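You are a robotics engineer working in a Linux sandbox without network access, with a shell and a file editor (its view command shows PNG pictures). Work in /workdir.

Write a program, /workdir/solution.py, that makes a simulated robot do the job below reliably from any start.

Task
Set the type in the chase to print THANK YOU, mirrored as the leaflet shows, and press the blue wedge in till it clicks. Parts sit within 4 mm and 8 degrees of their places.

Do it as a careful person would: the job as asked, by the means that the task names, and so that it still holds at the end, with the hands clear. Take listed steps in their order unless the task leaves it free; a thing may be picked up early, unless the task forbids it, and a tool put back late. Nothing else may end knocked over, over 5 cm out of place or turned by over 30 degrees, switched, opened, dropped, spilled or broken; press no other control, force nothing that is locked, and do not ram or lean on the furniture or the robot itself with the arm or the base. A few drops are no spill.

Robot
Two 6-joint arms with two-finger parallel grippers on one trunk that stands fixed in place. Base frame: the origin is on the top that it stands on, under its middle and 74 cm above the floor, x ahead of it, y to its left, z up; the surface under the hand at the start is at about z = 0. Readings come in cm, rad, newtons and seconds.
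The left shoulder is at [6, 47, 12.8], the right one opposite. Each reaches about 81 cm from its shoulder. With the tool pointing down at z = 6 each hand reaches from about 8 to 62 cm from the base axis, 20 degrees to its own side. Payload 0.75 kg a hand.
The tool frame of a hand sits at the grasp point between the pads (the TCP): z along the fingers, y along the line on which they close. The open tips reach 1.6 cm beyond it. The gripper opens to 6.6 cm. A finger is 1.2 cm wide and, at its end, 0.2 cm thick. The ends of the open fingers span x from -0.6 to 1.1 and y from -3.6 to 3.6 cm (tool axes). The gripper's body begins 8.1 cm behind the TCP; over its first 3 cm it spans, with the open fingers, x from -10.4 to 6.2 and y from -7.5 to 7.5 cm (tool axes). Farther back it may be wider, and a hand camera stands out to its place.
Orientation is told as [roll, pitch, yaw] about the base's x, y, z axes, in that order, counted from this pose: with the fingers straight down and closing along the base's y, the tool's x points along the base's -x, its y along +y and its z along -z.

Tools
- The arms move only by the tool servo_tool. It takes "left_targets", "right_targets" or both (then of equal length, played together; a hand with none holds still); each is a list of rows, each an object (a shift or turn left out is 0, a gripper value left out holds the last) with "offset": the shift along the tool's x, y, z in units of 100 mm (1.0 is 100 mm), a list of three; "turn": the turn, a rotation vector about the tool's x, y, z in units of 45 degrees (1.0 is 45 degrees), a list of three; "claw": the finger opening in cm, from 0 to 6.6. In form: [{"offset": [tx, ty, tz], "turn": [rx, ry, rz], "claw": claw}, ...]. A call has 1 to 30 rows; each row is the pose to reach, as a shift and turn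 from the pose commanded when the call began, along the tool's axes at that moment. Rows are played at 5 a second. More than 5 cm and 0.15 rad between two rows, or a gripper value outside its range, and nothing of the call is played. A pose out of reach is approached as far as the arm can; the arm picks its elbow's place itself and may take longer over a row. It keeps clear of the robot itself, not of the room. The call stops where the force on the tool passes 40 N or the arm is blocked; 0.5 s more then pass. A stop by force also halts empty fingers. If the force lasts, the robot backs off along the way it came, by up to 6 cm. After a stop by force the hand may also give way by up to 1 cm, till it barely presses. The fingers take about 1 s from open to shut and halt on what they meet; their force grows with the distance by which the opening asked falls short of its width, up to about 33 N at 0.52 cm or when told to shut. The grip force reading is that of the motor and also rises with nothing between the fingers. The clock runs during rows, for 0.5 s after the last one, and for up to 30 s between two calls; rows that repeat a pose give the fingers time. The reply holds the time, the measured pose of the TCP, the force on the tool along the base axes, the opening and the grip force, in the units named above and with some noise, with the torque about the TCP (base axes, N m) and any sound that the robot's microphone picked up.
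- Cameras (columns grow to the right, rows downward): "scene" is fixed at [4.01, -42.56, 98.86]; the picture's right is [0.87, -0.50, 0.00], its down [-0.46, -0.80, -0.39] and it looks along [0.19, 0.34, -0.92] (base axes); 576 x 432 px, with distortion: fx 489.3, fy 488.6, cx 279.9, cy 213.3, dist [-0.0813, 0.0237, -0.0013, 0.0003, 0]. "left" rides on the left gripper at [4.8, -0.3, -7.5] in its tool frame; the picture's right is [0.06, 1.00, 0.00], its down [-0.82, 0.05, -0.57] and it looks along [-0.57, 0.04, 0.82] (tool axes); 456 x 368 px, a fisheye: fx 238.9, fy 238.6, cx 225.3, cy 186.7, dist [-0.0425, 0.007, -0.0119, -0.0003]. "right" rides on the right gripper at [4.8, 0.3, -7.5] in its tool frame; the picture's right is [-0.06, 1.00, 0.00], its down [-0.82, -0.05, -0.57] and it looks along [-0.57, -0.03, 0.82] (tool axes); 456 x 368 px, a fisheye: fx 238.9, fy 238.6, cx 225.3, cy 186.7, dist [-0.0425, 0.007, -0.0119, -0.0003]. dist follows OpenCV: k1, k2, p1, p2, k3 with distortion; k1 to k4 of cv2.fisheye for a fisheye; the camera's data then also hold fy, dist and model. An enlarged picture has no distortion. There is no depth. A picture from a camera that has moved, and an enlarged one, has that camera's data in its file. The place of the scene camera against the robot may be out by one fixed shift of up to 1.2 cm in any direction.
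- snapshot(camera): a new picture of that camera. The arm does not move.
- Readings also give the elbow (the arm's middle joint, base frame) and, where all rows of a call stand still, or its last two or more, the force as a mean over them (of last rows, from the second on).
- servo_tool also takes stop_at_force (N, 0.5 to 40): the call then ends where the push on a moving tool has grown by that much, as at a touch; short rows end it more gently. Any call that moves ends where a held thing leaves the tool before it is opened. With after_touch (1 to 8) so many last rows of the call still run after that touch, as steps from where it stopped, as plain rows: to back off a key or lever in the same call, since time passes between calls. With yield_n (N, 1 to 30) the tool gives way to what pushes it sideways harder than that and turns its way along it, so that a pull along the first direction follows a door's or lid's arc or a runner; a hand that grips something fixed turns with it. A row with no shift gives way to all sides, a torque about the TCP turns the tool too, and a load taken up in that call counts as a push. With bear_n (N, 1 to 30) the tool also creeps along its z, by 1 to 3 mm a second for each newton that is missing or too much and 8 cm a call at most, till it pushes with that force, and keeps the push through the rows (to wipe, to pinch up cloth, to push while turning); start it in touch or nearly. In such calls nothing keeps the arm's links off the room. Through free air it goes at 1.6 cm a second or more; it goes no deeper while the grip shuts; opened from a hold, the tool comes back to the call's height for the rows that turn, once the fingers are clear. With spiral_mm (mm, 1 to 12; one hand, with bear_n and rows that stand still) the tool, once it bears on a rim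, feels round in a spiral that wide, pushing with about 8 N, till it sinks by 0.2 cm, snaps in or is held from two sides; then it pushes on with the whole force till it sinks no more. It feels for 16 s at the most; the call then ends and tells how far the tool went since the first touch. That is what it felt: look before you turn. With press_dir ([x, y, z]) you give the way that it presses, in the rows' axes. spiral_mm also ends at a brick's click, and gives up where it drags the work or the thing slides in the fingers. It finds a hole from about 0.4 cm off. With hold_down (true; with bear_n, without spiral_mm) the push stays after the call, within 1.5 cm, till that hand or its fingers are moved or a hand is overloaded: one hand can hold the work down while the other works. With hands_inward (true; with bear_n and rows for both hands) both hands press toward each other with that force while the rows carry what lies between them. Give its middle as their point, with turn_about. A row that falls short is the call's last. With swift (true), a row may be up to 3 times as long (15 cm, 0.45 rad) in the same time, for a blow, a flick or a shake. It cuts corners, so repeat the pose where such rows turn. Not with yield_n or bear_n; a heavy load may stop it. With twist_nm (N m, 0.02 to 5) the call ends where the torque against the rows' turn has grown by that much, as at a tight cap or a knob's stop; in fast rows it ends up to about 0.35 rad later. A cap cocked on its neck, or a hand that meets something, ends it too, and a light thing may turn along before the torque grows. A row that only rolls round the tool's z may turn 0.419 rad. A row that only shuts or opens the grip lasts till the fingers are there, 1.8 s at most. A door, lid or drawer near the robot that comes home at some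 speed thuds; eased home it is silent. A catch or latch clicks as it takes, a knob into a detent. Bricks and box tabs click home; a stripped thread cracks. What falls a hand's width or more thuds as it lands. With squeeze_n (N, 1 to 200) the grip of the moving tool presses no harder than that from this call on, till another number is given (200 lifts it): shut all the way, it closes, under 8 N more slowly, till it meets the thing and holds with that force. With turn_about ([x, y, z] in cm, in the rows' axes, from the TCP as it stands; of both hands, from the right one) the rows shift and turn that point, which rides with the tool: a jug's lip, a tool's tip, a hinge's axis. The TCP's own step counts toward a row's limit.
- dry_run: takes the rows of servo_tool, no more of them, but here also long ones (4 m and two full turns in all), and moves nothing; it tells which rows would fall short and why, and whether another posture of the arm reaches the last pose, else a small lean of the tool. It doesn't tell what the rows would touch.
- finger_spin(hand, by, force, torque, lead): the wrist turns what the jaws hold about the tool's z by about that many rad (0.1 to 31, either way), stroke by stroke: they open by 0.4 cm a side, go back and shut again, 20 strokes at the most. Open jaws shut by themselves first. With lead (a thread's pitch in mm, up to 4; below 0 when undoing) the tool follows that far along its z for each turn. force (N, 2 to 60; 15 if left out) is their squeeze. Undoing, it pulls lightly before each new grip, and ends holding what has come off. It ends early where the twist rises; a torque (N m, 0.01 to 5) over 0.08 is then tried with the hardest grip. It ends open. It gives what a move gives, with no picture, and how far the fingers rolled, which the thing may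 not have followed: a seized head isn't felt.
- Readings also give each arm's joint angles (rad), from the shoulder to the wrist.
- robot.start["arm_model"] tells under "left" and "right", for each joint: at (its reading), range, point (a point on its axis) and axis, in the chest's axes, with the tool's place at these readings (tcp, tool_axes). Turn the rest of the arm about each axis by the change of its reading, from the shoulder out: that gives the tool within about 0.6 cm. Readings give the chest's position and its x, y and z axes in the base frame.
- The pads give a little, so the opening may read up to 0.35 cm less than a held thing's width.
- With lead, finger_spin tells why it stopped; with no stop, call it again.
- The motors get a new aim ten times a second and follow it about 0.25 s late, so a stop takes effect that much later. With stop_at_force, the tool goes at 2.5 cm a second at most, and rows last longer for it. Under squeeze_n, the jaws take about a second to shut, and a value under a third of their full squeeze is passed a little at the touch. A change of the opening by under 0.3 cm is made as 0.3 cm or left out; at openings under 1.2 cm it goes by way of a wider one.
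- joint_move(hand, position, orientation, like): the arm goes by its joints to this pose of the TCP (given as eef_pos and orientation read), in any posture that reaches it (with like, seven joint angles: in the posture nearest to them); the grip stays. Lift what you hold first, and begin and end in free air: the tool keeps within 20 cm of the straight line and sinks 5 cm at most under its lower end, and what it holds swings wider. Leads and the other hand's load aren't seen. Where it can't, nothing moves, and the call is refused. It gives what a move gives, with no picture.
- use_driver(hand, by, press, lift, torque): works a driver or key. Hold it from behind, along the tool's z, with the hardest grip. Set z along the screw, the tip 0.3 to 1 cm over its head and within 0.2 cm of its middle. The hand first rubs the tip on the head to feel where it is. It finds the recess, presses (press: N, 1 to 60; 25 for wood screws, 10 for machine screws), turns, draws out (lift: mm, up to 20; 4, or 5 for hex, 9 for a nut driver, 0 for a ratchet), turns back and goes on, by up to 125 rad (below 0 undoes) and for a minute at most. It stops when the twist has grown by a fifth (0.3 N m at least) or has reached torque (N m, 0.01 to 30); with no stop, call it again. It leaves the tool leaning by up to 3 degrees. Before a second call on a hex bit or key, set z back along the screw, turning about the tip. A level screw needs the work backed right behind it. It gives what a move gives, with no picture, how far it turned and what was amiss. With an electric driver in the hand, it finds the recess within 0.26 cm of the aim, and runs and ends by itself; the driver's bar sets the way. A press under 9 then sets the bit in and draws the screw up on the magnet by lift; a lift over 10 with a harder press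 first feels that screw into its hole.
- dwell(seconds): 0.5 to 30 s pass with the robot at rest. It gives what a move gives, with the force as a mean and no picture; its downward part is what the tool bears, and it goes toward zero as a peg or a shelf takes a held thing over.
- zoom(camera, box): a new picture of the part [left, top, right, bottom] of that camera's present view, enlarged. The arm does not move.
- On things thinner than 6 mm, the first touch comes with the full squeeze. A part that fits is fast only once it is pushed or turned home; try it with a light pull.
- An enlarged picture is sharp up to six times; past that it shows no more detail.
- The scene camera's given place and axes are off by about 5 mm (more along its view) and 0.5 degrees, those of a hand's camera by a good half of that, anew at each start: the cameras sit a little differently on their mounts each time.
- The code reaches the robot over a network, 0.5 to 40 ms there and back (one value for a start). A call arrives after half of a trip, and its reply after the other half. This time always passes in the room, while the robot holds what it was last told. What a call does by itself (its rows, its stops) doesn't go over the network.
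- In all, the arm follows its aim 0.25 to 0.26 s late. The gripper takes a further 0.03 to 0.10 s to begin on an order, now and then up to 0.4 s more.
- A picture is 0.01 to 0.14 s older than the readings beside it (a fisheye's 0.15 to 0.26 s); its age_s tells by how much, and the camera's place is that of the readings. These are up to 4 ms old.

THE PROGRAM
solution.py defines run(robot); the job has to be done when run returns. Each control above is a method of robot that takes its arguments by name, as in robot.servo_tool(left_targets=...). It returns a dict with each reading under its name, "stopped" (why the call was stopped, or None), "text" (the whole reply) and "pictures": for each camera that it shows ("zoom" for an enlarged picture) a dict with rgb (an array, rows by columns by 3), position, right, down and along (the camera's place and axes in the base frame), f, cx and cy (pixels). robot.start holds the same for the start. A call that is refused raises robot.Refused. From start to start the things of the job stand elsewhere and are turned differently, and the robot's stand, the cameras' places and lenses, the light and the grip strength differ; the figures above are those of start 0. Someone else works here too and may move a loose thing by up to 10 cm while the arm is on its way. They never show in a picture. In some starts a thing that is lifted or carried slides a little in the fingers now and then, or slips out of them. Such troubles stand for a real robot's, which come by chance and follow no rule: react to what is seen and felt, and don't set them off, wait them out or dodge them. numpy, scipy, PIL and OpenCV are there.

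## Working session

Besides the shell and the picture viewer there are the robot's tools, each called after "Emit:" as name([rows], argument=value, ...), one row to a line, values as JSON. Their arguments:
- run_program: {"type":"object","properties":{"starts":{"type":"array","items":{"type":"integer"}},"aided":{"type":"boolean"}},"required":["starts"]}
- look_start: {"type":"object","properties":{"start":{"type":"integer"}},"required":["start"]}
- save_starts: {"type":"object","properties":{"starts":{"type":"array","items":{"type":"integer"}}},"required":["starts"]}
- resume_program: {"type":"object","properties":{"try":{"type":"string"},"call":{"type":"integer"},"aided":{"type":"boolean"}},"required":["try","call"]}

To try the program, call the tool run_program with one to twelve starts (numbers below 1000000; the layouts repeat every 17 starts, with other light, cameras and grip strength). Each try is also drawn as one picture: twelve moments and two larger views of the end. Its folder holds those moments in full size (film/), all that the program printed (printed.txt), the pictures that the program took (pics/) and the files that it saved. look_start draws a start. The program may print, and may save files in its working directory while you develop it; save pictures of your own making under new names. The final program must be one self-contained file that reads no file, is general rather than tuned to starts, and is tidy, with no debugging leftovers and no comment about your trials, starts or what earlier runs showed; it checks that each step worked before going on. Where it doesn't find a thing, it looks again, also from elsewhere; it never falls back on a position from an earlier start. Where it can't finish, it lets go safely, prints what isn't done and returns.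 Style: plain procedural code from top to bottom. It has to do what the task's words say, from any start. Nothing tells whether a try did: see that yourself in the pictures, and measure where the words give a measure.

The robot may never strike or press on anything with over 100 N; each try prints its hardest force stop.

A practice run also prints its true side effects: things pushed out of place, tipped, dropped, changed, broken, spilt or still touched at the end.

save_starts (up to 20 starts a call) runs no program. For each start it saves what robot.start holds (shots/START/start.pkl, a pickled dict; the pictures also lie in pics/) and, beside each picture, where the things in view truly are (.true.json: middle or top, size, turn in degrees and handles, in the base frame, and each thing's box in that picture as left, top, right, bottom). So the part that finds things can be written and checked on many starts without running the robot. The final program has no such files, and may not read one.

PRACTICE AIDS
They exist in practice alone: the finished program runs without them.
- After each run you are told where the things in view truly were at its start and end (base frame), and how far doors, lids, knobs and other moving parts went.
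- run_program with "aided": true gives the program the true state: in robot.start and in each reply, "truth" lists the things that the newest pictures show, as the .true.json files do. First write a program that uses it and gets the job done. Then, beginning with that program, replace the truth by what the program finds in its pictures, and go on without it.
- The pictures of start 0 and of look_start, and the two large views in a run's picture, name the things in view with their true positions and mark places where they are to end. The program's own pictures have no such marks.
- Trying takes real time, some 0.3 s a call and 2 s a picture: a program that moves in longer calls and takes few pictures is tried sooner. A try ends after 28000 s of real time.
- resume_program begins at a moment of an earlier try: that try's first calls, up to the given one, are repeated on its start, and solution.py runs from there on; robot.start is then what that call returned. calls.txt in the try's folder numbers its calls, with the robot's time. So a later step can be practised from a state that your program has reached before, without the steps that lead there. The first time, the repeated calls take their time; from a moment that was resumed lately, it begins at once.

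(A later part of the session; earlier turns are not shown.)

View /workdir/tmp/a.png

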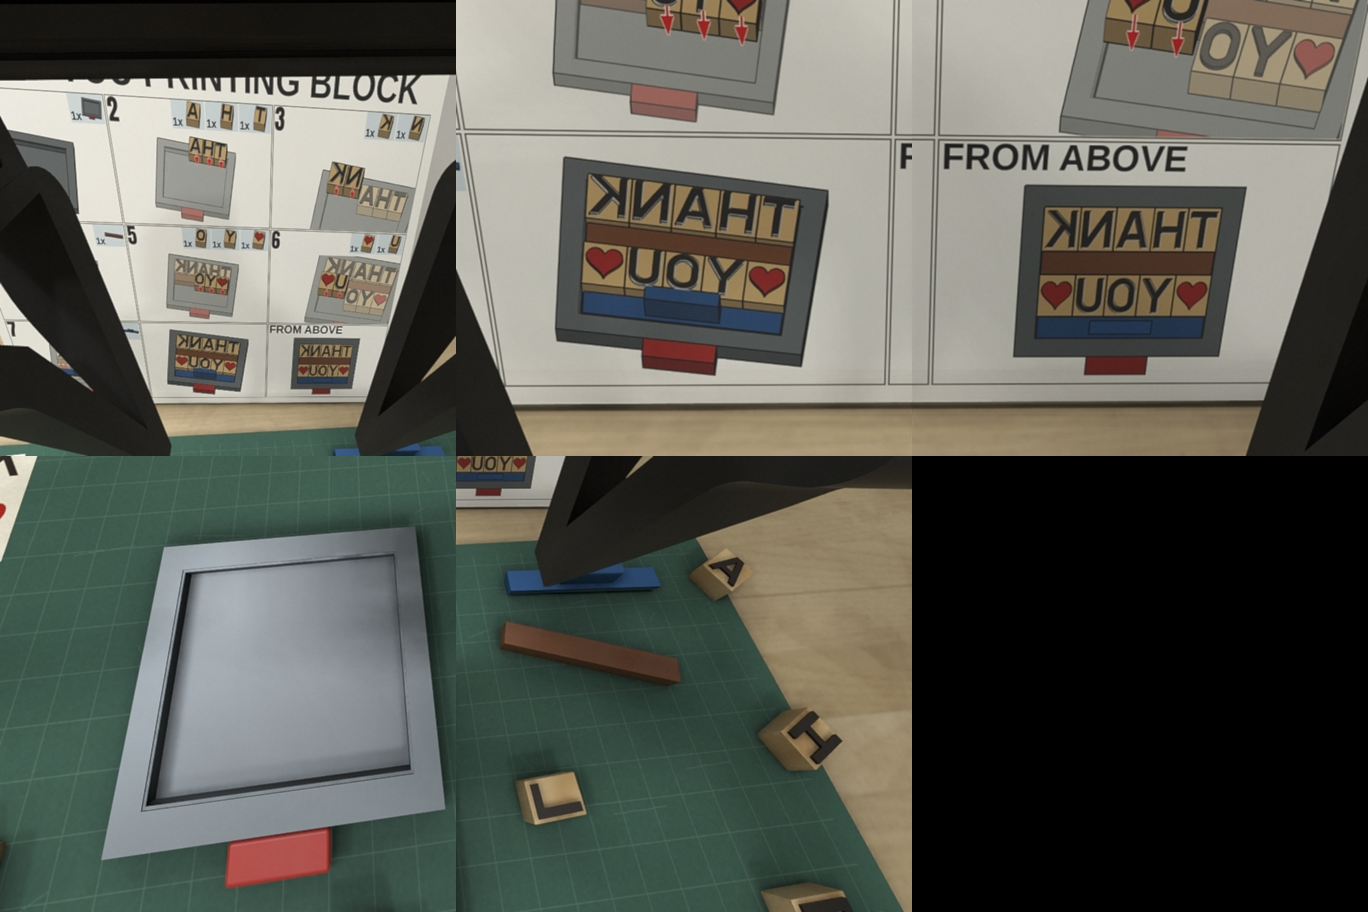

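```bash
cd /workdir; cat > solution.py <<'EOF'
import numpy as np
def run(robot):
    for box in [[345,65,510,255],[360,85,420,135],[350,120,410,170],[340,155,400,205],[385,170,445,220],[425,190,485,245],[400,105,460,155],[440,125,500,175],[395,135,455,185],[435,155,495,205],[270,190,370,280],[345,190,410,255]]:
        robot.zoom(camera='scene', box=box)
EOF
```

```text
(no output)
```

Emit:
run_program(starts=[4])

```text
start 4: the program ran to its end; ended at 1 s after 12 calls; force stops 0; side effects: none; picture: runs/004_start4/film.png
truly, at the start (base frame, cm): letter t type block middle [13.3, 26.6, 2.0], turned 21.0 degrees; letter h type block middle [6.7, -31.8, 1.2], turned -20.0 degrees; letter a type block middle [33.9, -23.5, 2.0], turned 11.0 degrees; letter n type block middle [21.8, 19.6, 2.0], turned 27.0 degrees; letter k type block middle [25.4, -27.9, 2.0], turned -73.0 degrees; heart type block middle [5.9, -18.9, 1.2], turned 70.0 degrees; letter y type block middle [7.9, 26.7, 1.8], turned 59.0 degrees; letter o type block middle [16.2, 33.3, 2.0], turned 99.0 degrees; letter u type block middle [7.1, -10.7, 1.6], turned -80.0 degrees; heart type block middle [25.2, 28.9, 2.0], turned 165.0 degrees; walnut spacing bar middle [28.3, -3.1, 1.6], turned -93.0 degrees; blue locking wedge middle [37.0, -2.4, 1.1], turned -91.0 degrees; letter e type block middle [13.0, -23.9, 2.0], turned 1.0 degrees
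truly, at the end (base frame, cm): letter t type block middle [13.3, 26.6, 2.0], turned 21.0 degrees; letter h type block middle [6.7, -31.8, 1.2], turned -20.0 degrees; letter a type block middle [33.9, -23.5, 2.0], turned 11.0 degrees; letter n type block middle [21.8, 19.6, 2.0], turned 27.0 degrees; letter k type block middle [25.4, -27.9, 2.0], turned -73.0 degrees; heart type block middle [5.9, -18.9, 1.2], turned 70.0 degrees; letter y type block middle [7.9, 26.7, 1.8], turned 59.0 degrees; letter o type block middle [16.2, 33.3, 2.0], turned 99.0 degrees; letter u type block middle [7.1, -10.7, 1.6], turned -80.0 degrees; heart type block middle [25.2, 28.9, 2.0], turned 165.0 degrees; walnut spacing bar middle [28.3, -3.1, 1.6], turned -93.0 degrees; blue locking wedge middle [37.0, -2.4, 1.1], turned -91.0 degrees; letter e type block middle [13.0, -23.9, 2.0], turned 1.0 degrees
```

```bash
cd /workdir; python3 -c "
import cv2, numpy as np
ims=[cv2.resize(cv2.imread(f'runs/004_start4/pics/{i:03d}_zoom.png'),(480,400)) for i in range(1,13)]
cv2.imwrite('tmp/a.png',np.vstack([np.hstack(ims[:4]),np.hstack(ims[4:8]),np.hstack(ims[8:])]))
"
```

```text
(no output)
```

View /workdir/tmp/a.png

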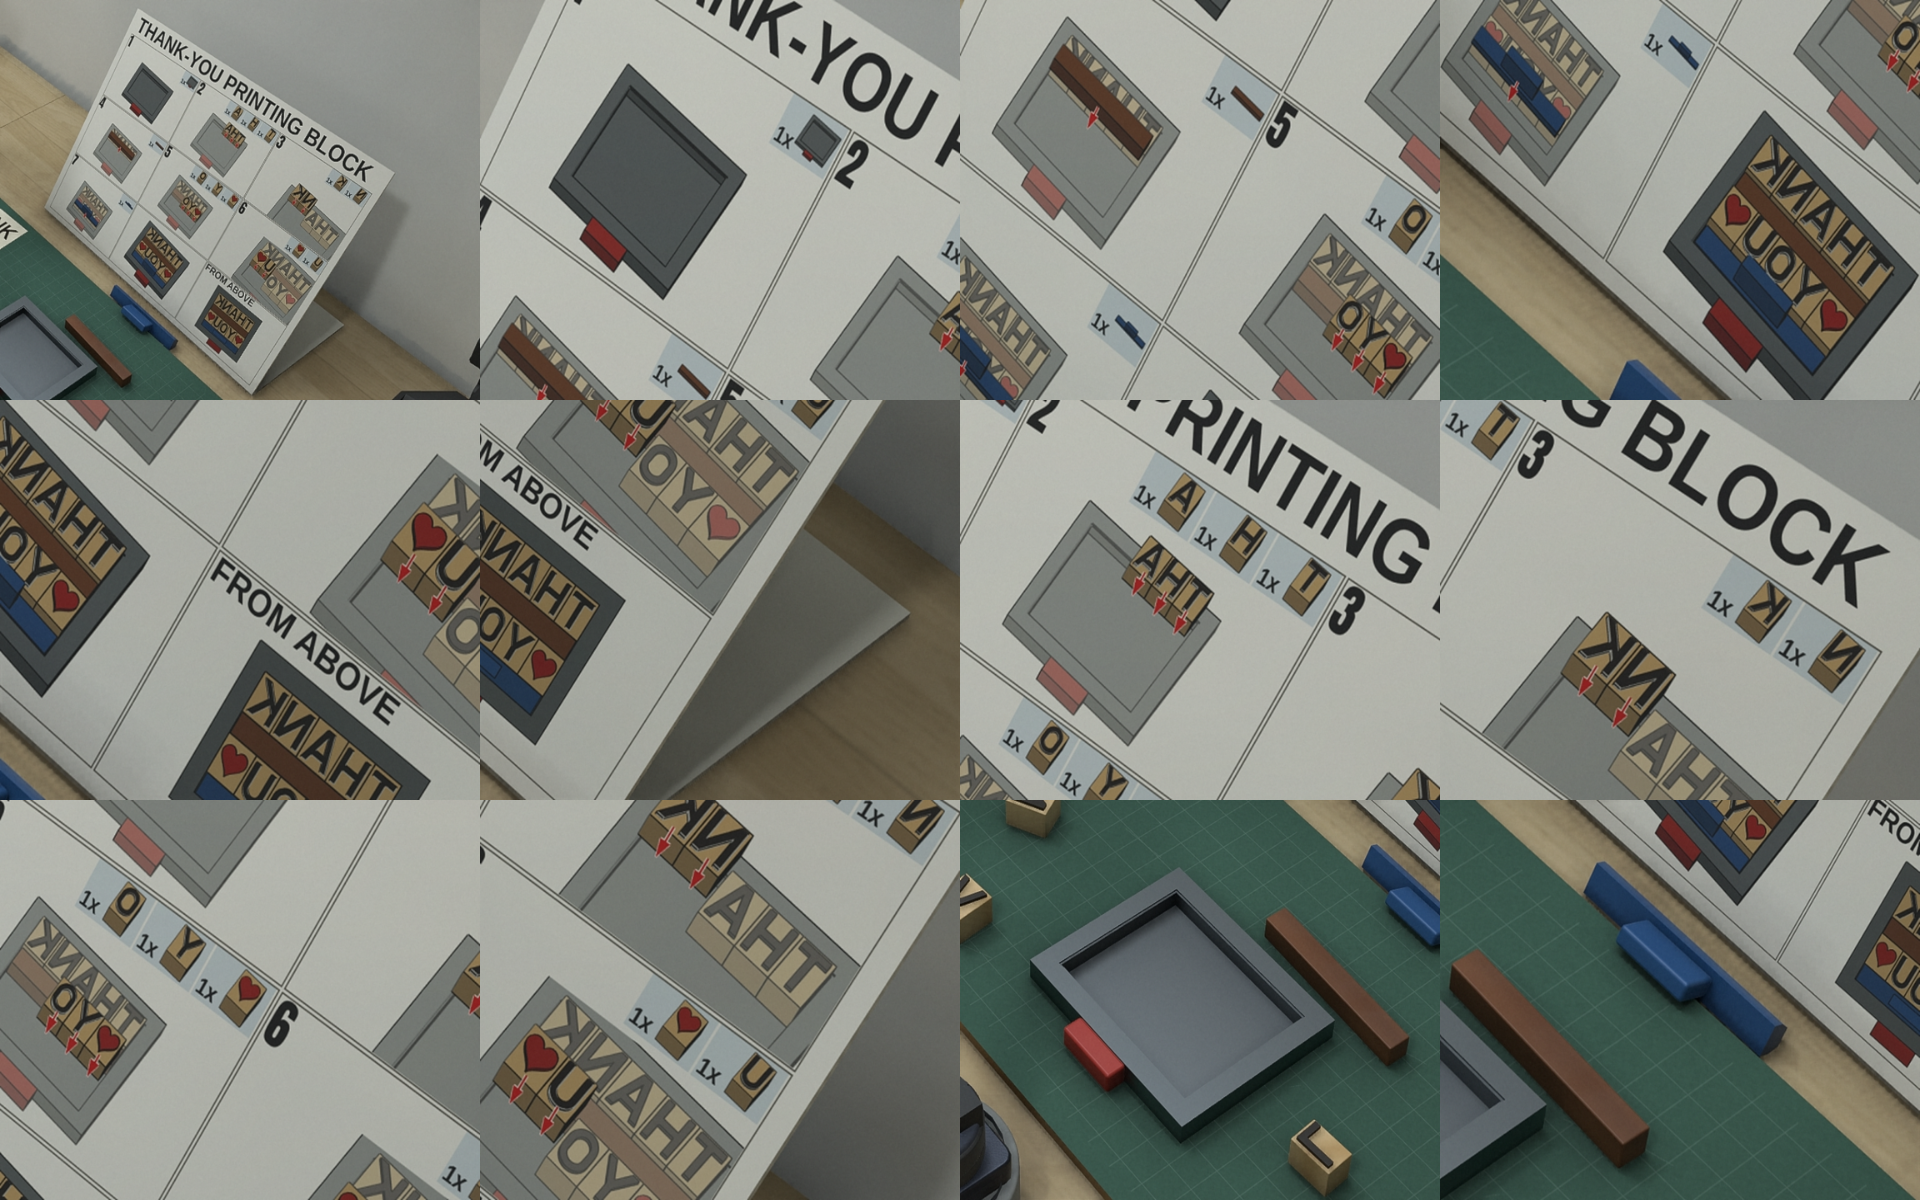

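```bash
cd /workdir; mkdir -p exp; cat > exp/base.py <<'EOF'
import numpy as np, pickle, cv2
from scipy.spatial.transform import Rotation as Rot
R0=np.diag([-1.,1,-1])
LOG=[]
CMD={}
def rpy2R(o): return Rot.from_euler('xyz',o).as_matrix()@R0
def R2rpy(R): return Rot.from_matrix(R@R0).as_euler('xyz')
def T(R,p):
    M=np.eye(4);M[:3,:3]=R;M[:3,3]=p;return M
def pose(p,o): return T(rpy2R(o),p)
def read(r,h): return pose(r[h+'_eef_pos'],r[h+'_orientation'])
def log(tag,r):
    d={k:v for k,v in r.items() if k not in('truth',)}
    d['tag']=tag; d['cmd']={k:v.copy() for k,v in CMD.items()}
    if 'truth' in r: d['truth']=r['truth']
    LOG.append(d); return r
def dump(): pickle.dump(LOG,open('log.pkl','wb'))
def jm(robot,h,M):
    r=robot.joint_move(hand=h,position=[float(x) for x in M[:3,3]],orientation=[float(x) for x in R2rpy(M[:3,:3])]); CMD[h]=M.copy(); return log('jm',r)
def go(robot,h,M,step=3.0,hold=0,claw=None,tag='go',**kw):
    D=np.linalg.inv(CMD[h])@M
    t=D[:3,3]; w=Rot.from_matrix(D[:3,:3]).as_rotvec()
    n=int(max(1,np.ceil(np.linalg.norm(t)/step),np.ceil(np.linalg.norm(w)/0.14)))
    rows=[{'offset':list(map(float,t*min(1,(i+1)/n)/10)),'turn':list(map(float,w*min(1,(i+1)/n)/(np.pi/4)))} for i in range(n+hold)]
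    if claw is not None:
        for q in rows: q['claw']=claw
    r=robot.servo_tool(**{h+'_targets':rows},**kw); CMD[h]=M.copy(); return log(tag,r)
def zoom(robot,c,box,tag='zoom'): return log(tag,robot.zoom(camera=c,box=box))
def snap(robot,c,tag='snap'): return log(tag,robot.snapshot(camera=c))
EOF
cat exp/base.py > solution.py; cat >> solution.py <<'EOF'
def run(robot):
    log('start',robot.start)
    h='right'
    M=pose([29,-18,12],[0,0,np.pi/2])
    r=jm(robot,h,M); print(r['text'])
    snap(robot,h)
    for ax in range(3):
        for d in [2,-2,-2,2,0.5,-0.5,-0.2,-0.2,-0.2,-0.2,0.1,0.1,0.1,0.1,0.1,0.1,0.1,0.1,0.2,-0.2]:
            M=M.copy(); M[ax,3]+=d
            r=go(robot,h,M)
        log('dwell',robot.dwell(seconds=2))
    for o in [[0,0,np.pi/2],[0,0,0],[0,0,-np.pi/2],[0.3,0,-np.pi/2],[0,0.3,-np.pi/2],[0,0.5,0],[0,0.5,np.pi/2],[0,0,np.pi/2]]:
        R=rpy2R(o)
        d=R@np.array([-0.57,0,0.82])
        cam=np.array([29.3,-18,2])-d*20
        p=cam-R@np.array([4.8,0.3,-7.5])
        M=T(R,p)
        r=go(robot,h,M,hold=1)
        zoom(robot,h,[110,70,340,300])
    for c in [6.6,4.5,3.0,1.5,0]:
        go(robot,h,M,claw=c,hold=4)
        zoom(robot,h,[100,90,350,320])
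    snap(robot,h)
    dump()
EOF
```

```text
(no output)
```

Emit:
run_program(starts=[0], aided=true)

```text
start 0: the program ran to its end; ended at 81 s after 92 calls; force stops 0; side effects: none; picture: runs/005_start0/film.png
truly, at the start (base frame, cm): letter t type block middle [29.5, 12.3, 2.0], turned 176.0 degrees; letter h type block middle [30.7, -48.4, 2.0], turned -157.0 degrees; letter a type block middle [42.0, -49.3, 2.0], turned -153.0 degrees; letter n type block middle [34.2, 6.2, 2.0], turned -92.0 degrees; letter k type block middle [17.6, -10.9, 1.7], turned -68.0 degrees; heart type block middle [49.3, -43.0, 1.2], turned 112.0 degrees; letter y type block middle [17.7, 9.9, 1.7], turned -90.0 degrees; letter o type block middle [27.9, 6.1, 2.0], turned 138.0 degrees; letter u type block middle [41.8, 5.9, 2.0], turned -4.0 degrees; heart type block middle [19.2, -21.7, 2.0], turned 90.0 degrees; walnut spacing bar middle [36.9, -36.5, 1.6], turned -107.0 degrees; blue locking wedge middle [42.3, -38.0, 2.4], turned -92.0 degrees; steel chase middle [29.3, -18.0, 1.6], turned -90.0 degrees; type project board middle [32.5, -18.0, 0.4], turned -90.0 degrees; letter l type block middle [29.2, -31.5, 2.0], turned -176.0 degrees; type setting leaflet middle [60.6, -19.2, 13.3], turned -93.0 degrees
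truly, at the end (base frame, cm): letter t type block middle [29.5, 12.3, 2.0], turned 176.0 degrees; letter h type block middle [30.7, -48.4, 2.0], turned -157.0 degrees; letter a type block middle [42.0, -49.3, 2.0], turned -153.0 degrees; letter n type block middle [34.2, 6.2, 2.0], turned -92.0 degrees; letter k type block middle [17.6, -10.9, 1.7], turned -68.0 degrees; heart type block middle [49.3, -43.0, 1.2], turned 112.0 degrees; letter y type block middle [17.7, 9.9, 1.7], turned -90.0 degrees; letter o type block middle [27.9, 6.1, 2.0], turned 138.0 degrees; letter u type block middle [41.8, 5.9, 2.0], turned -4.0 degrees; heart type block middle [19.2, -21.7, 2.0], turned 90.0 degrees; walnut spacing bar middle [36.9, -36.5, 1.6], turned -107.0 degrees; blue locking wedge middle [42.3, -38.0, 2.4], turned -92.0 degrees; letter l type block middle [29.2, -31.5, 2.0], turned -176.0 degrees; steel chase middle [29.3, -18.0, 1.6], turned -90.0 degrees; type project board middle [32.5, -18.0, 0.4], turned -90.0 degrees; letter v type block middle [23.0, -4.5, 2.0], turned -86.0 degrees
clock: 1.7
left_eef_pos: [32.75, 13.54, 22.07]
left_orientation: [0.009, 0.007, 0.002]
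left_ft_force: [-1.5, 1.4, -0.8]
left_moment: [0.0, -0.11, 0.0]
left_gripper_width: 6.59
left_grip_force: 0.0
left_joint angles: [0.897, 0.248, 0.0, 1.269, 0.002, 1.637, 0.897]
left_elbow: [14.2, 36.71, 40.4]
right_eef_pos: [29.13, -18.13, 11.91]
right_orientation: [0.005, 0.002, 1.564]
right_ft_force: [2.1, 2.0, 4.4]
right_moment: [-0.22, 0.14, -0.02]
right_gripper_width: 6.59
right_grip_force: 0.0
right_joint angles: [0.894, 0.098, 0.0, 1.819, 0.002, 1.229, -0.67]
right_elbow: [11.62, -40.12, 42.09]
chest position: [0.02, -0.01, 12.8]
chest axes: [[1.0, 0.0, 0.0], [0.0, 1.0, 0.0], [0.0, 0.0, 1.0]]
```

```bash
cd /workdir; ls runs/*/ | tail -12
```

```text
pics
printed.txt
solution.py

runs/005_start0/:
calls.txt
film
film.png
log.pkl
pics
printed.txt
solution.py
```

```bash
cd /workdir; cat > exp/kin.py <<'EOF'
import numpy as np
from scipy.spatial.transform import Rotation as Rot
J6=[0,1,3,4,5,6]
def mk(start,h):
    m=start['arm_model'][h]
    off=np.array([0,0,12.8])
    return dict(at=np.array(m['at'])[J6],pt=np.array(m['point'])[J6]+off,ax=np.array([np.array(m['axis'][j])/np.linalg.norm(m['axis'][j]) for j in J6]),tcp=np.array(m['tcp'])+off,R=Rot.from_matrix(np.array(m['tool_axes']).T).as_matrix())
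def fk(m,q,jac=False):
    M=np.eye(4); P=[];A=[]
    for i in range(6):
        P.append(M[:3,:3]@m['pt'][i]+M[:3,3]);A.append(M[:3,:3]@m['ax'][i])
        R=Rot.from_rotvec(m['ax'][i]*(q[i]-m['at'][i])).as_matrix()
        S=np.eye(4);S[:3,:3]=R;S[:3,3]=m['pt'][i]-R@m['pt'][i]
        M=M@S
    E=np.eye(4);E[:3,:3]=m['R'];E[:3,3]=m['tcp'];M=M@E
    if not jac: return M
    A=np.array(A);P=np.array(P)
    return M,np.vstack([np.cross(A,M[:3,3]-P).T,A.T])
def ik(m,M,q):
    q=np.array(q,float)
    for _ in range(30):
        F,J=fk(m,q,True)
        e=np.r_[M[:3,3]-F[:3,3],Rot.from_matrix(M[:3,:3]@F[:3,:3].T).as_rotvec()]
        if np.abs(e).max()<1e-7:break
        d=np.linalg.solve(J,e); q+=d*min(1,0.3/np.abs(d).max())
    return q
EOF
cat > tmp/an1.py <<'EOF'
import sys,pickle; sys.path.insert(0,'exp')
from base import *; from kin import *
np.set_printoptions(precision=1,suppress=True,linewidth=200)
L=pickle.load(open('runs/005_start0/log.pkl','rb'))
h='right';m=mk(L[0],h)
for d in L[1:]:
    if 'clock' not in d: continue
    if d['tag']=='snap': print('snap',list(d.keys())[:5]);continue
    q=np.array(d[h+'_joint angles'])[J6]
    M=read(d,h); qc=ik(m,d['cmd'][h],q); qr=ik(m,M,q)
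    F,J=fk(m,q,True); J=J.copy(); J[:3]/=100
    tau=J.T@np.r_[d[h+'_ft_force'],d[h+'_moment']]
    print(d['tag'],'%.1f'%d['clock'],d['cmd'][h][:3,3],'e',(M[:3,3]-d['cmd'][h][:3,3])*10,'dq',(qr-qc)*1000,'tau',np.round(tau*100).astype(int))
EOF
python3 tmp/an1.py
```

```text
jm 1.7 [ 29. -18.  12.] e [ 1.3 -1.3 -0.9] dq [-6.4  3.2 -1.1  2.8  2.5 -0.5] tau [ -16 -139 -185   -9  -31    2]
go 2.5 [ 31. -18.  12.] e [-3.7 -2.  -4.7] dq [ 2.1 -1.  18.   3.8 -7.4  0.6] tau [ 22  64 381   9 208   1]
go 3.4 [ 29. -18.  12.] e [  0.9  -1.2 -12.6] dq [-5.5 33.8  0.3  3.1 -1.  -6.5] tau [ -30  -26 -397  -12 -243    0]
go 4.2 [ 27. -18.  12.] e [  1.2  -1.8 -11.6] dq [-5.7 31.4  1.4 -0.  -0.5 -5.6] tau [ -17  -19 -388  -10 -230   -5]
go 4.9 [ 29. -18.  12.] e [-4.1 -2.1 -5. ] dq [ 5.2 -0.2 18.1 -0.  -6.5  5.1] tau [ -6 110 394   8 188   7]
go 5.6 [ 29.5 -18.   12. ] e [-3.8 -2.4 -4.9] dq [ 4.  -0.6 18.2 -0.2 -6.2  3.9] tau [ 11 107 413  15 202   4]
go 6.4 [ 29. -18.  12.] e [ 0.5 -1.6 -4.9] dq [-3.7  9.6  4.7 -0.2 -3.  -3.8] tau [-19 -11  30  -9  12  -4]
go 7.1 [ 28.8 -18.   12. ] e [ 0.8 -0.6 -4.8] dq [-2.  13.5 -0.6 -1.4  0.1 -1.7] tau [ -32 -113 -246  -12 -107   -2]
go 7.8 [ 28.6 -18.   12. ] e [ 1.  -0.4 -5.8] dq [-2.2 16.4 -0.8 -1.2 -1.2 -2. ] tau [ -38  -63 -241  -14 -120    0]
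go 8.6 [ 28.4 -18.   12. ] e [ 0.7 -1.1 -7.6] dq [-3.4 21.4 -0.9 -0.   2.2 -3.4] tau [ -48  -51 -255  -25 -133   -4]
go 9.3 [ 28.2 -18.   12. ] e [ 0.1 -0.9 -8.6] dq [-1.7 24.2 -0.8 -0.1  3.  -1.7] tau [ -67  -38 -325  -30 -180   -2]
go 10.1 [ 28.3 -18.   12. ] e [-1.1 -1.  -8.7] dq [ 0.8 21.8  2.6 -0.1  1.9  0.8] tau [ -53    8 -138  -22  -83    0]
go 10.8 [ 28.4 -18.   12. ] e [-2.1 -1.  -8.7] dq [ 2.9 19.9  5.1 -0.1  1.4  2.9] tau [  10  -34 -156    7  -76    2]
go 11.5 [ 28.5 -18.   12. ] e [-2.9 -1.2 -8.7] dq [ 4.3 18.   7.7 -0.1  0.8  6.3] tau [  11    1 -112   14  -66    7]
go 12.2 [ 28.6 -18.   12. ] e [-2.7 -1.7 -8.7] dq [ 3.1 17.1  8.8 -0.2  0.5  3.1] tau [ -2  84 110   1  37   1]
go 13.0 [ 28.7 -18.   12. ] e [-3.1 -2.3 -8.6] dq [ 2.3 13.8 12.7  1.  -1.7  1.9] tau [  8 124 249  13  99   8]
go 13.7 [ 28.8 -18.   12. ] e [-3.8 -2.2 -8.4] dq [ 4.8 11.7 14.7 -0.7 -2.8  5. ] tau [ 13 119 234  19  91   9]
go 14.5 [ 28.9 -18.   12. ] e [-3.5 -2.4 -8.1] dq [ 3.5 10.9 14.7 -0.1 -2.8  3.5] tau [ -3 114 325   6 162   5]
go 15.2 [ 29. -18.  12.] e [-3.4 -2.3 -7.2] dq [ 3.6  8.5 14.5 -0.5 -3.1  3.7] tau [ -5 114 363   6 175   2]
go 15.9 [ 29.2 -18.   12. ] e [-3.6 -2.4 -6.1] dq [ 3.4  3.9 16.7  0.4 -4.9  3.1] tau [  8  88 361   9 180   6]
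go 16.7 [ 29. -18.  12.] e [-1.4 -2.2 -5.9] dq [-0.5  8.  10.6 -0.4 -3.5 -0.5] tau [-31  31 146 -13  76   2]
dwell 19.2 [ 29. -18.  12.] e [-1.3 -2.  -5.7] dq [-0.4  8.4  9.3 -0.4 -2.7 -0.4] tau [-45  15 142 -19  83  -1]
go 19.9 [ 29. -16.  12.] e [-0.8 -3.8 -4.8] dq [-4.3  1.3 15.2  0.2 -5.1 -4.6] tau [-54 111 410 -25 203  -3]
go 20.7 [ 29. -18.  12.] e [ -1.2   1.  -13.1] dq [ 4.6 36.8 -1.9 -0.8  0.1  5. ] tau [  26  -22 -377   20 -225    6]
go 21.4 [ 29. -20.  12.] e [ -1.1   1.4 -11.8] dq [ 4.9 35.4 -2.7 -0.1  0.   5. ] tau [  25  -21 -395   19 -235    7]
go 22.1 [ 29. -18.  12.] e [-1.4 -4.1 -4.8] dq [-4.2 -0.6 17.8  0.5 -6.7 -4.6] tau [ -5  86 406  -4 209  -5]
go 22.9 [ 29.  -17.5  12. ] e [-1.3 -3.9 -4.5] dq [-4.  -0.3 16.5  0.6 -5.5 -4.4] tau [-20  80 410 -11 216  -5]
go 23.6 [ 29. -18.  12.] e [-0.8  0.9 -4.6] dq [ 2.9 12.4  0.1  0.6 -1.8  2.5] tau [   7 -116 -237   10  -87    4]
go 24.3 [ 29.  -18.2  12. ] e [-0.8  1.7 -5.6] dq [ 4.8 18.1 -3.9 -0.4  0.8  4.8] tau [  38 -122 -299   27 -116    4]
go 25.1 [ 29.  -18.4  12. ] e [-1.   1.5 -7.3] dq [ 5.  22.3 -3.2 -0.6  0.9  5.1] tau [  14  -63 -270   13 -128    6]
go 25.8 [ 29.  -18.6  12. ] e [-1.2  1.1 -9.2] dq [ 4.8 27.2 -2.7 -0.7  1.8  5. ] tau [  69  -56 -332   44 -175    8]
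go 26.5 [ 29.  -18.8  12. ] e [ -1.3   0.9 -11. ] dq [ 4.1 31.7 -2.   0.5  1.5  3.9] tau [  32    3 -310   22 -187    4]
go 27.3 [ 29.  -18.7  12. ] e [ -1.4  -0.2 -11. ] dq [ 2.4 28.9  1.7  0.5  0.6  2.2] tau [ -25   17 -182   -9 -125    0]
go 28.0 [ 29.  -18.6  12. ] e [ -1.3  -1.2 -11. ] dq [ 0.5 26.7  4.5  0.5 -0.   0.3] tau [  38   38 -137   21 -102    2]
go 28.7 [ 29.  -18.5  12. ] e [ -1.3  -2.2 -10.9] dq [-1.3 24.2  7.5  0.5 -0.4 -1.4] tau [ 16  93  -7   8 -47  -3]
go 29.5 [ 29.  -18.4  12. ] e [ -1.3  -3.1 -10.8] dq [-1.9 20.3 12.2 -1.3 -3.9 -1.4] tau [ -4 120 179   3  53   3]
go 30.2 [ 29.  -18.3  12. ] e [ -1.5  -3.7 -10.6] dq [-2.5 18.2 14.2 -1.3 -3.8 -2. ] tau [-15 133 128  -4   8  -2]
go 30.9 [ 29.  -18.2  12. ] e [ -1.7  -4.  -10.4] dq [-2.6 16.8 15.2 -1.2 -3.5 -2.2] tau [-26 138 284 -11 101   1]
go 31.7 [ 29.  -18.1  12. ] e [ -2.   -4.5 -10.1] dq [-3.  13.3 18.7 -0.7 -5.6 -2.8] tau [-17 118 263  -8 105  -3]
go 32.4 [ 29. -18.  12.] e [-1.4 -3.8 -8.6] dq [-3.6 11.6 15.5  0.3 -5.1 -3.8] tau [-67 158 350 -33 131   1]
go 33.1 [ 29.  -17.8  12. ] e [-1.5 -3.8 -7.4] dq [-3.1  7.4 16.7 -0.1 -6.3 -3.2] tau [-47 134 382 -25 172  -1]
go 33.9 [ 29. -18.  12.] e [-1.5 -1.7 -7.3] dq [ 0.4 12.3  9.8 -0.1 -4.3  0.3] tau [-42  41 105 -21  38  -2]
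dwell 36.4 [ 29. -18.  12.] e [-1.4 -1.7 -7.2] dq [ 0.2 12.4  9.4 -0.1 -4.   0.1] tau [ 3  1 21  6  4  3]
go 37.1 [ 29. -18.  14.] e [ -2.1  -2.7 -16.8] dq [ 0.8 31.4 18.4 -1.7 -9.   1.5] tau [-26 248 207 -11  -9   1]
go 37.9 [ 29. -18.  12.] e [-0.6 -0.2 -3.9] dq [ 1.1 12.  -1.9 -0.4  4.9  1.1] tau [  -1 -120 -243    1  -83    2]
go 38.6 [ 29. -18.  10.] e [-0.5 -0.2  0.8] dq [ 1.4 -1.5 -0.9 -1.3  4.   1.7] tau [  14 -193 -201   10  -22    1]
go 39.4 [ 29. -18.  12.] e [ -2.5  -3.1 -13.6] dq [  0.1  22.5  19.   -0.  -10.9   0.1] tau [-11 186 218  -3  33   2]
go 40.1 [ 29.  -18.   12.5] e [ -2.1  -2.9 -14.7] dq [-0.4 28.4 15.2 -0.  -6.5 -0.3] tau [ 14 241 235  10  11   3]
go 40.8 [ 29. -18.  12.] e [-1.1 -1.2 -9.5] dq [ 0.6 22.2  4.7 -0.5 -0.5  0.7] tau [  18  -16 -166   14  -84    4]
go 41.6 [ 29.  -18.   11.8] e [-0.5 -0.5 -7.8] dq [ 0.8 19.6  1.9 -1.2 -0.8  1.2] tau [ -21 -104 -338  -14 -152   -2]
go 42.3 [ 29.  -18.   11.6] e [-0.5 -0.2 -6.8] dq [ 1.8 18.   0.5 -2.2  0.3  2.5] tau [  -2  -86 -287    0 -129   -2]
go 43.0 [ 29.  -18.   11.4] e [-0.2 -0.1 -5.6] dq [ 0.5 15.2 -0.1 -0.4 -0.1  0.5] tau [  -6  -70 -276    2 -125    4]
go 43.8 [ 29.  -18.   11.2] e [-0.4 -0.2 -5.1] dq [ 0.7 14.1 -0.4 -0.4  1.3  0.7] tau [  24 -130 -279   15 -102    2]
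go 44.5 [ 29.  -18.   11.3] e [-0.5 -0.3 -6.2] dq [ 0.8 14.9  2.4 -0.4 -2.4  0.8] tau [ -23  -89 -154  -12  -63    0]
go 45.2 [ 29.  -18.   11.4] e [-0.5 -0.4 -7.2] dq [ 0.6 15.9  4.8 -0.4 -5.6  0.6] tau [  0 -27 -83   3 -61   0]
go 46.0 [ 29.  -18.   11.5] e [-1.  -0.7 -8. ] dq [ 1.4 16.5  6.8 -0.9 -6.1  1.6] tau [-11  40 -10  -3 -51   1]
go 46.7 [ 29.  -18.   11.6] e [-1.4 -1.2 -8.9] dq [ 0.9 16.8  9.7  0.1 -7.3  0.8] tau [  9  88 113   5   9  -1]
go 47.4 [ 29.  -18.   11.7] e [ -1.5  -1.7 -10. ] dq [ 0.8 19.4 10.2 -0.9 -6.   1. ] tau [ -2 105 108   4  -6   2]
go 48.2 [ 29.  -18.   11.8] e [ -2.   -2.3 -10.7] dq [ 0.6 19.5 12.7 -0.5 -5.7  0.8] tau [-51 151 228 -27  54   1]
go 48.9 [ 29.  -18.   11.9] e [ -2.4  -2.7 -11.5] dq [ 1.3 21.3 13.1 -1.5 -3.7  1.9] tau [-31 161 197 -15  29   1]
go 49.6 [ 29. -18.  12.] e [ -2.7  -3.2 -12.3] dq [ 1.  21.3 16.  -1.3 -5.2  1.5] tau [-12 175 253  -3  60   2]
go 50.4 [ 29.  -18.   12.2] e [ -2.3  -2.7 -12.7] dq [ 1.  23.5 14.5 -1.3 -5.8  1.5] tau [ -2 195 268   1  58   5]
go 51.1 [ 29. -18.  12.] e [ -2.2  -2.6 -10.5] dq [ 1.  21.5  9.3 -1.3  1.4  1.5] tau [ 40 118  93  21  18   2]
dwell 53.6 [ 29. -18.  12.] e [-1.9 -2.2 -9.8] dq [ 1.1 21.3  7.  -1.5  2.4  1.6] tau [ 10  87  27   7 -16   2]
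go 55.0 [ 29.6 -24.6  10.9] e [-2.1  0.4 -9.1] dq [ 6.6 28.1 -0.1 -2.2  3.   7.5] tau [  25  -31 -365   13 -198    1]
go 58.1 [ 22.7 -18.3  10.9] e [-1.  -4.4 -6.3] dq [-5.1  8.2 13.2  1.8 -0.7 -8. ] tau [-23 111 267 -24 136  -6]
go 61.3 [ 29.  -11.4  10.9] e [-2.2 -2.5 -4.8] dq [ 0.4  3.5 11.7  1.6 -1.1 -3.8] tau [ 54 122 448  21 240  -2]
go 62.7 [ 26.4 -11.4  10.4] e [  0.3  -1.1 -14.6] dq [-2.7 38.6 -4.3  3.5  4.3 -5.1] tau [  37    0 -398  -37 -245   -2]
go 64.2 [ 29.  -14.3  12.5] e [ -1.1   0.5 -13.5] dq [ 4.9 32.8  1.6 -4.1 -3.9  5.7] tau [   9   10 -344   30 -224    0]
go 67.4 [ 27.8 -18.3  13. ] e [-1.6 -2.3 -4. ] dq [-2.8  3.2 13.2  2.2 -3.2  1.9] tau [ 81  25 344 -26 189   5]
go 70.6 [ 29.6 -19.5  13. ] e [  0.5   0.3 -13.7] dq [-2.9 43.8 -7.9  3.8  6.6  5.6] tau [  56   15 -394  -21 -257    2]
go 72.2 [ 29.6 -24.6  10.9] e [-0.4 -0.1 -9.4] dq [ 1.6 32.6 -4.3 -1.7  5.   1.3] tau [  38  -27 -385   12 -214    2]
go 73.7 [ 29.6 -24.6  10.9] e [-0.6 -0.3 -9.5] dq [ 1.6 31.8 -3.1 -1.7  4.5  1.3] tau [  25   -6 -339    0 -196   -4]
go 75.5 [ 29.6 -24.6  10.9] e [-0.8 -0.6 -9.1] dq [ 1.7 28.9 -1.  -2.4  3.2  0.8] tau [  39   -7 -350   22 -203    3]
go 77.3 [ 29.6 -24.6  10.9] e [-0.9 -0.7 -8.7] dq [ 1.7 27.9 -1.2 -2.4  4.4  0.8] tau [   8   73 -174   14 -181    3]
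go 79.0 [ 29.6 -24.6  10.9] e [-0.7 -0.7 -8.7] dq [ 2.1 27.4 -0.7 -3.9  2.9  1.8] tau [  28   23 -309   13 -194   -1]
go 80.8 [ 29.6 -24.6  10.9] e [-0.8 -0.7 -8.6] dq [ 1.4 26.2  0.4 -2.3  1.7  1.4] tau [ 23  53 -65  21 -77   3]
```

```bash
cd /workdir; cat > exp/mont.py <<'EOF'
import cv2, numpy as np, sys, glob
def mont(ims,n,out='/workdir/tmp/a.png',size=None):
    if size is None: size=(ims[0].shape[1],ims[0].shape[0])
    ims=[cv2.resize(i,size,interpolation=cv2.INTER_AREA) for i in ims]
    while len(ims)%n: ims.append(np.zeros_like(ims[0]))
    cv2.imwrite(out,np.vstack([np.hstack(ims[i:i+n]) for i in range(0,len(ims),n)]))
if __name__=='__main__':
    n=int(sys.argv[1]); s=int(sys.argv[2])
    mont([cv2.imread(f) for f in sys.argv[3:]],n,size=(s,s))
EOF
python3 exp/mont.py 5 380 $(ls runs/005_start0/pics/*.png | grep -v 000_)
```

```text
(no output)
```

View /workdir/tmp/a.png

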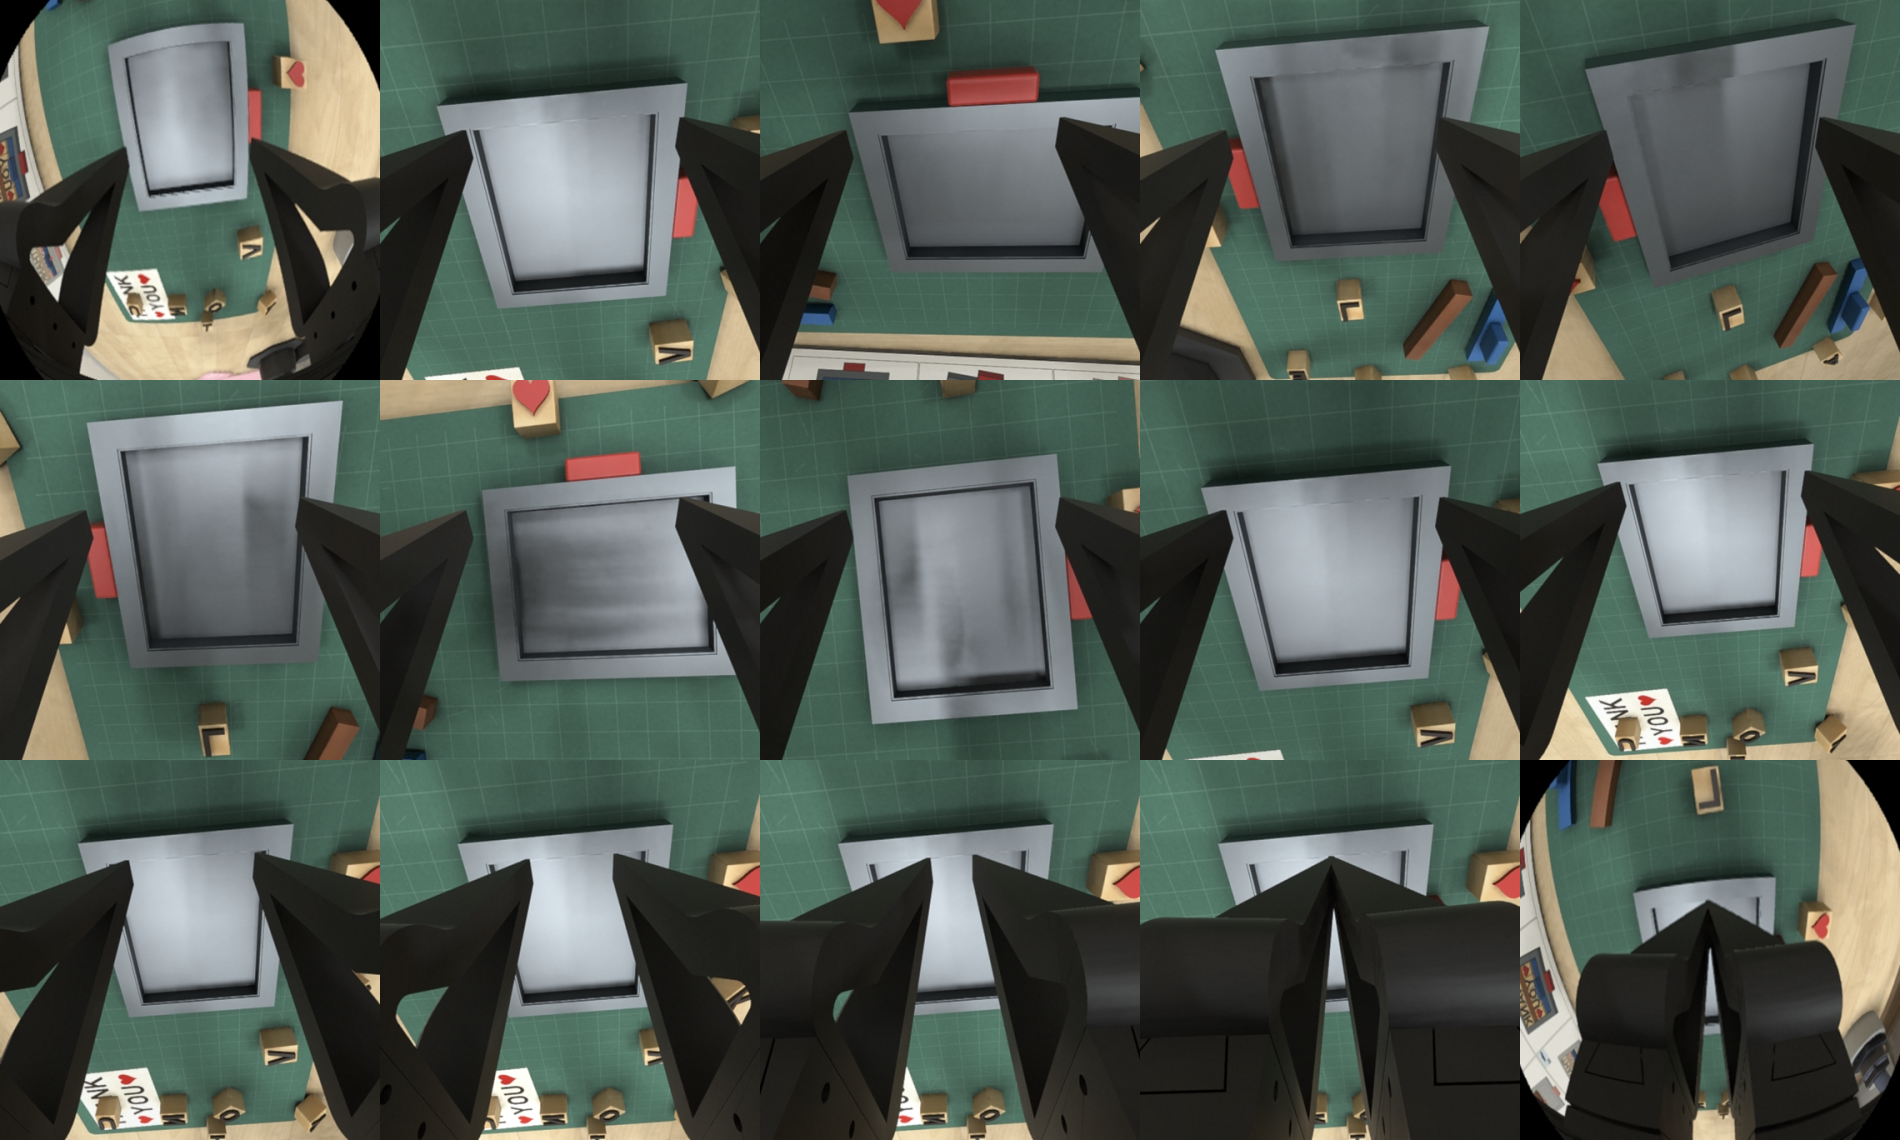

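```bash
cd /workdir; cat exp/base.py > solution.py; cat >> solution.py <<'EOF'
def view(robot,h,pt,o,dist,half,up=0.0):
    R=rpy2R(o)
    a=0.57-up
    d=R@np.array([-a,0,np.sqrt(1-a*a)])
    cam=np.array(pt)-d*dist
    p=cam-R@np.array([4.8,0,-7.5])
    r=go(robot,h,T(R,p+[0,0,0.7]),hold=1)
    cy=187-239*(np.arcsin(0.57)-np.arcsin(a))
    return zoom(robot,h,[225-half,cy-half,225+half,cy+half],tag='view')
def run(robot):
    log('start',robot.start)
    tr=robot.start['truth']
    jm(robot,'right',pose([29,-25,16],[0,0,0]))
    jm(robot,'left',pose([29,22,16],[0,0,0]))
    things=[t for t in tr if 'block' in t['name'] or 'wedge' in t['name'] or 'bar' in t['name']]
    things+=[dict(name='v',centre=[23,-4.5,2]),dict(name='e',centre=[23,-44,2])]
    for t in things:
        h='left' if t['centre'][1]>0 else 'right'
        big=not('block' in t['name'] or len(t['name'])==1)
        if t['centre'][0]>45: continue
        for o in ([0,0.3,0],[0,0,(-1 if h=='left' else 1)*1.2]):
            view(robot,h,t['centre'],o,16,110 if big else 55,up=0.25)
            LOG[-1]['thing']=t
    h='right'
    view(robot,h,[29.3,-18,2],[0,0,0],20,120,0.1)
    for pt in ([24.5,-24,2],[34.5,-24,2],[34.5,-12,2],[24.5,-12,2]):
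        view(robot,h,pt,[0,0,0.0],14,55,0.2)
    go(robot,'right',pose([29,-14,16],[0,0,np.pi/2]),hold=1)
    go(robot,'left',pose([29,12,16],[0,0.5,-np.pi/2]),hold=1)
    snap(robot,'left'); snap(robot,'right'); snap(robot,'scene')
    zoom(robot,'scene',[270,90,390,210])
    dump()
EOF
```

```text
(no output)
```

Emit:
run_program(starts=[0], aided=true)

```text
start 0: the program ran to its end; ended at 84 s after 74 calls; force stops 0; side effects: none; picture: runs/006_start0/film.png
truly, at the start (base frame, cm): letter t type block middle [29.5, 12.3, 2.0], turned 176.0 degrees; letter h type block middle [30.7, -48.4, 2.0], turned -157.0 degrees; letter a type block middle [42.0, -49.3, 2.0], turned -153.0 degrees; letter n type block middle [34.2, 6.2, 2.0], turned -92.0 degrees; letter k type block middle [17.6, -10.9, 1.7], turned -68.0 degrees; heart type block middle [49.3, -43.0, 1.2], turned 112.0 degrees; letter y type block middle [17.7, 9.9, 1.7], turned -90.0 degrees; letter o type block middle [27.9, 6.1, 2.0], turned 138.0 degrees; letter u type block middle [41.8, 5.9, 2.0], turned -4.0 degrees; heart type block middle [19.2, -21.7, 2.0], turned 90.0 degrees; walnut spacing bar middle [36.9, -36.5, 1.6], turned -107.0 degrees; blue locking wedge middle [42.3, -38.0, 2.4], turned -92.0 degrees; steel chase middle [29.3, -18.0, 1.6], turned -90.0 degrees; type project board middle [32.5, -18.0, 0.4], turned -90.0 degrees; letter l type block middle [29.2, -31.5, 2.0], turned -176.0 degrees; type setting leaflet middle [60.6, -19.2, 13.3], turned -93.0 degrees
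truly, at the end (base frame, cm): letter t type block middle [29.5, 12.3, 2.0], turned 176.0 degrees; letter h type block middle [30.7, -48.4, 2.0], turned -157.0 degrees; letter a type block middle [42.0, -49.3, 2.0], turned -153.0 degrees; letter n type block middle [30.1, 1.5, 2.0], turned -86.0 degrees; letter k type block middle [17.6, -10.9, 1.7], turned -68.0 degrees; heart type block middle [49.3, -43.0, 1.2], turned 112.0 degrees; letter y type block middle [17.7, 9.9, 1.7], turned -90.0 degrees; letter o type block middle [27.9, 6.1, 2.0], turned 138.0 degrees; letter u type block middle [41.8, 5.9, 2.0], turned -4.0 degrees; heart type block middle [19.2, -21.7, 2.0], turned 90.0 degrees; walnut spacing bar middle [36.9, -36.5, 1.6], turned -107.0 degrees; blue locking wedge middle [42.3, -38.0, 2.4], turned -92.0 degrees; letter v type block middle [23.0, -4.5, 2.0], turned -86.0 degrees; letter l type block middle [29.2, -31.5, 2.0], turned -176.0 degrees; letter e type block middle [23.0, -43.9, 2.0], turned 1.0 degrees; steel chase middle [29.3, -18.0, 1.6], turned -90.0 degrees
```

```bash
cd /workdir; python3 exp/mont.py 7 280 $(ls runs/006_start0/pics/*.png | grep -v 000_)
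```

```text
(no output)
```

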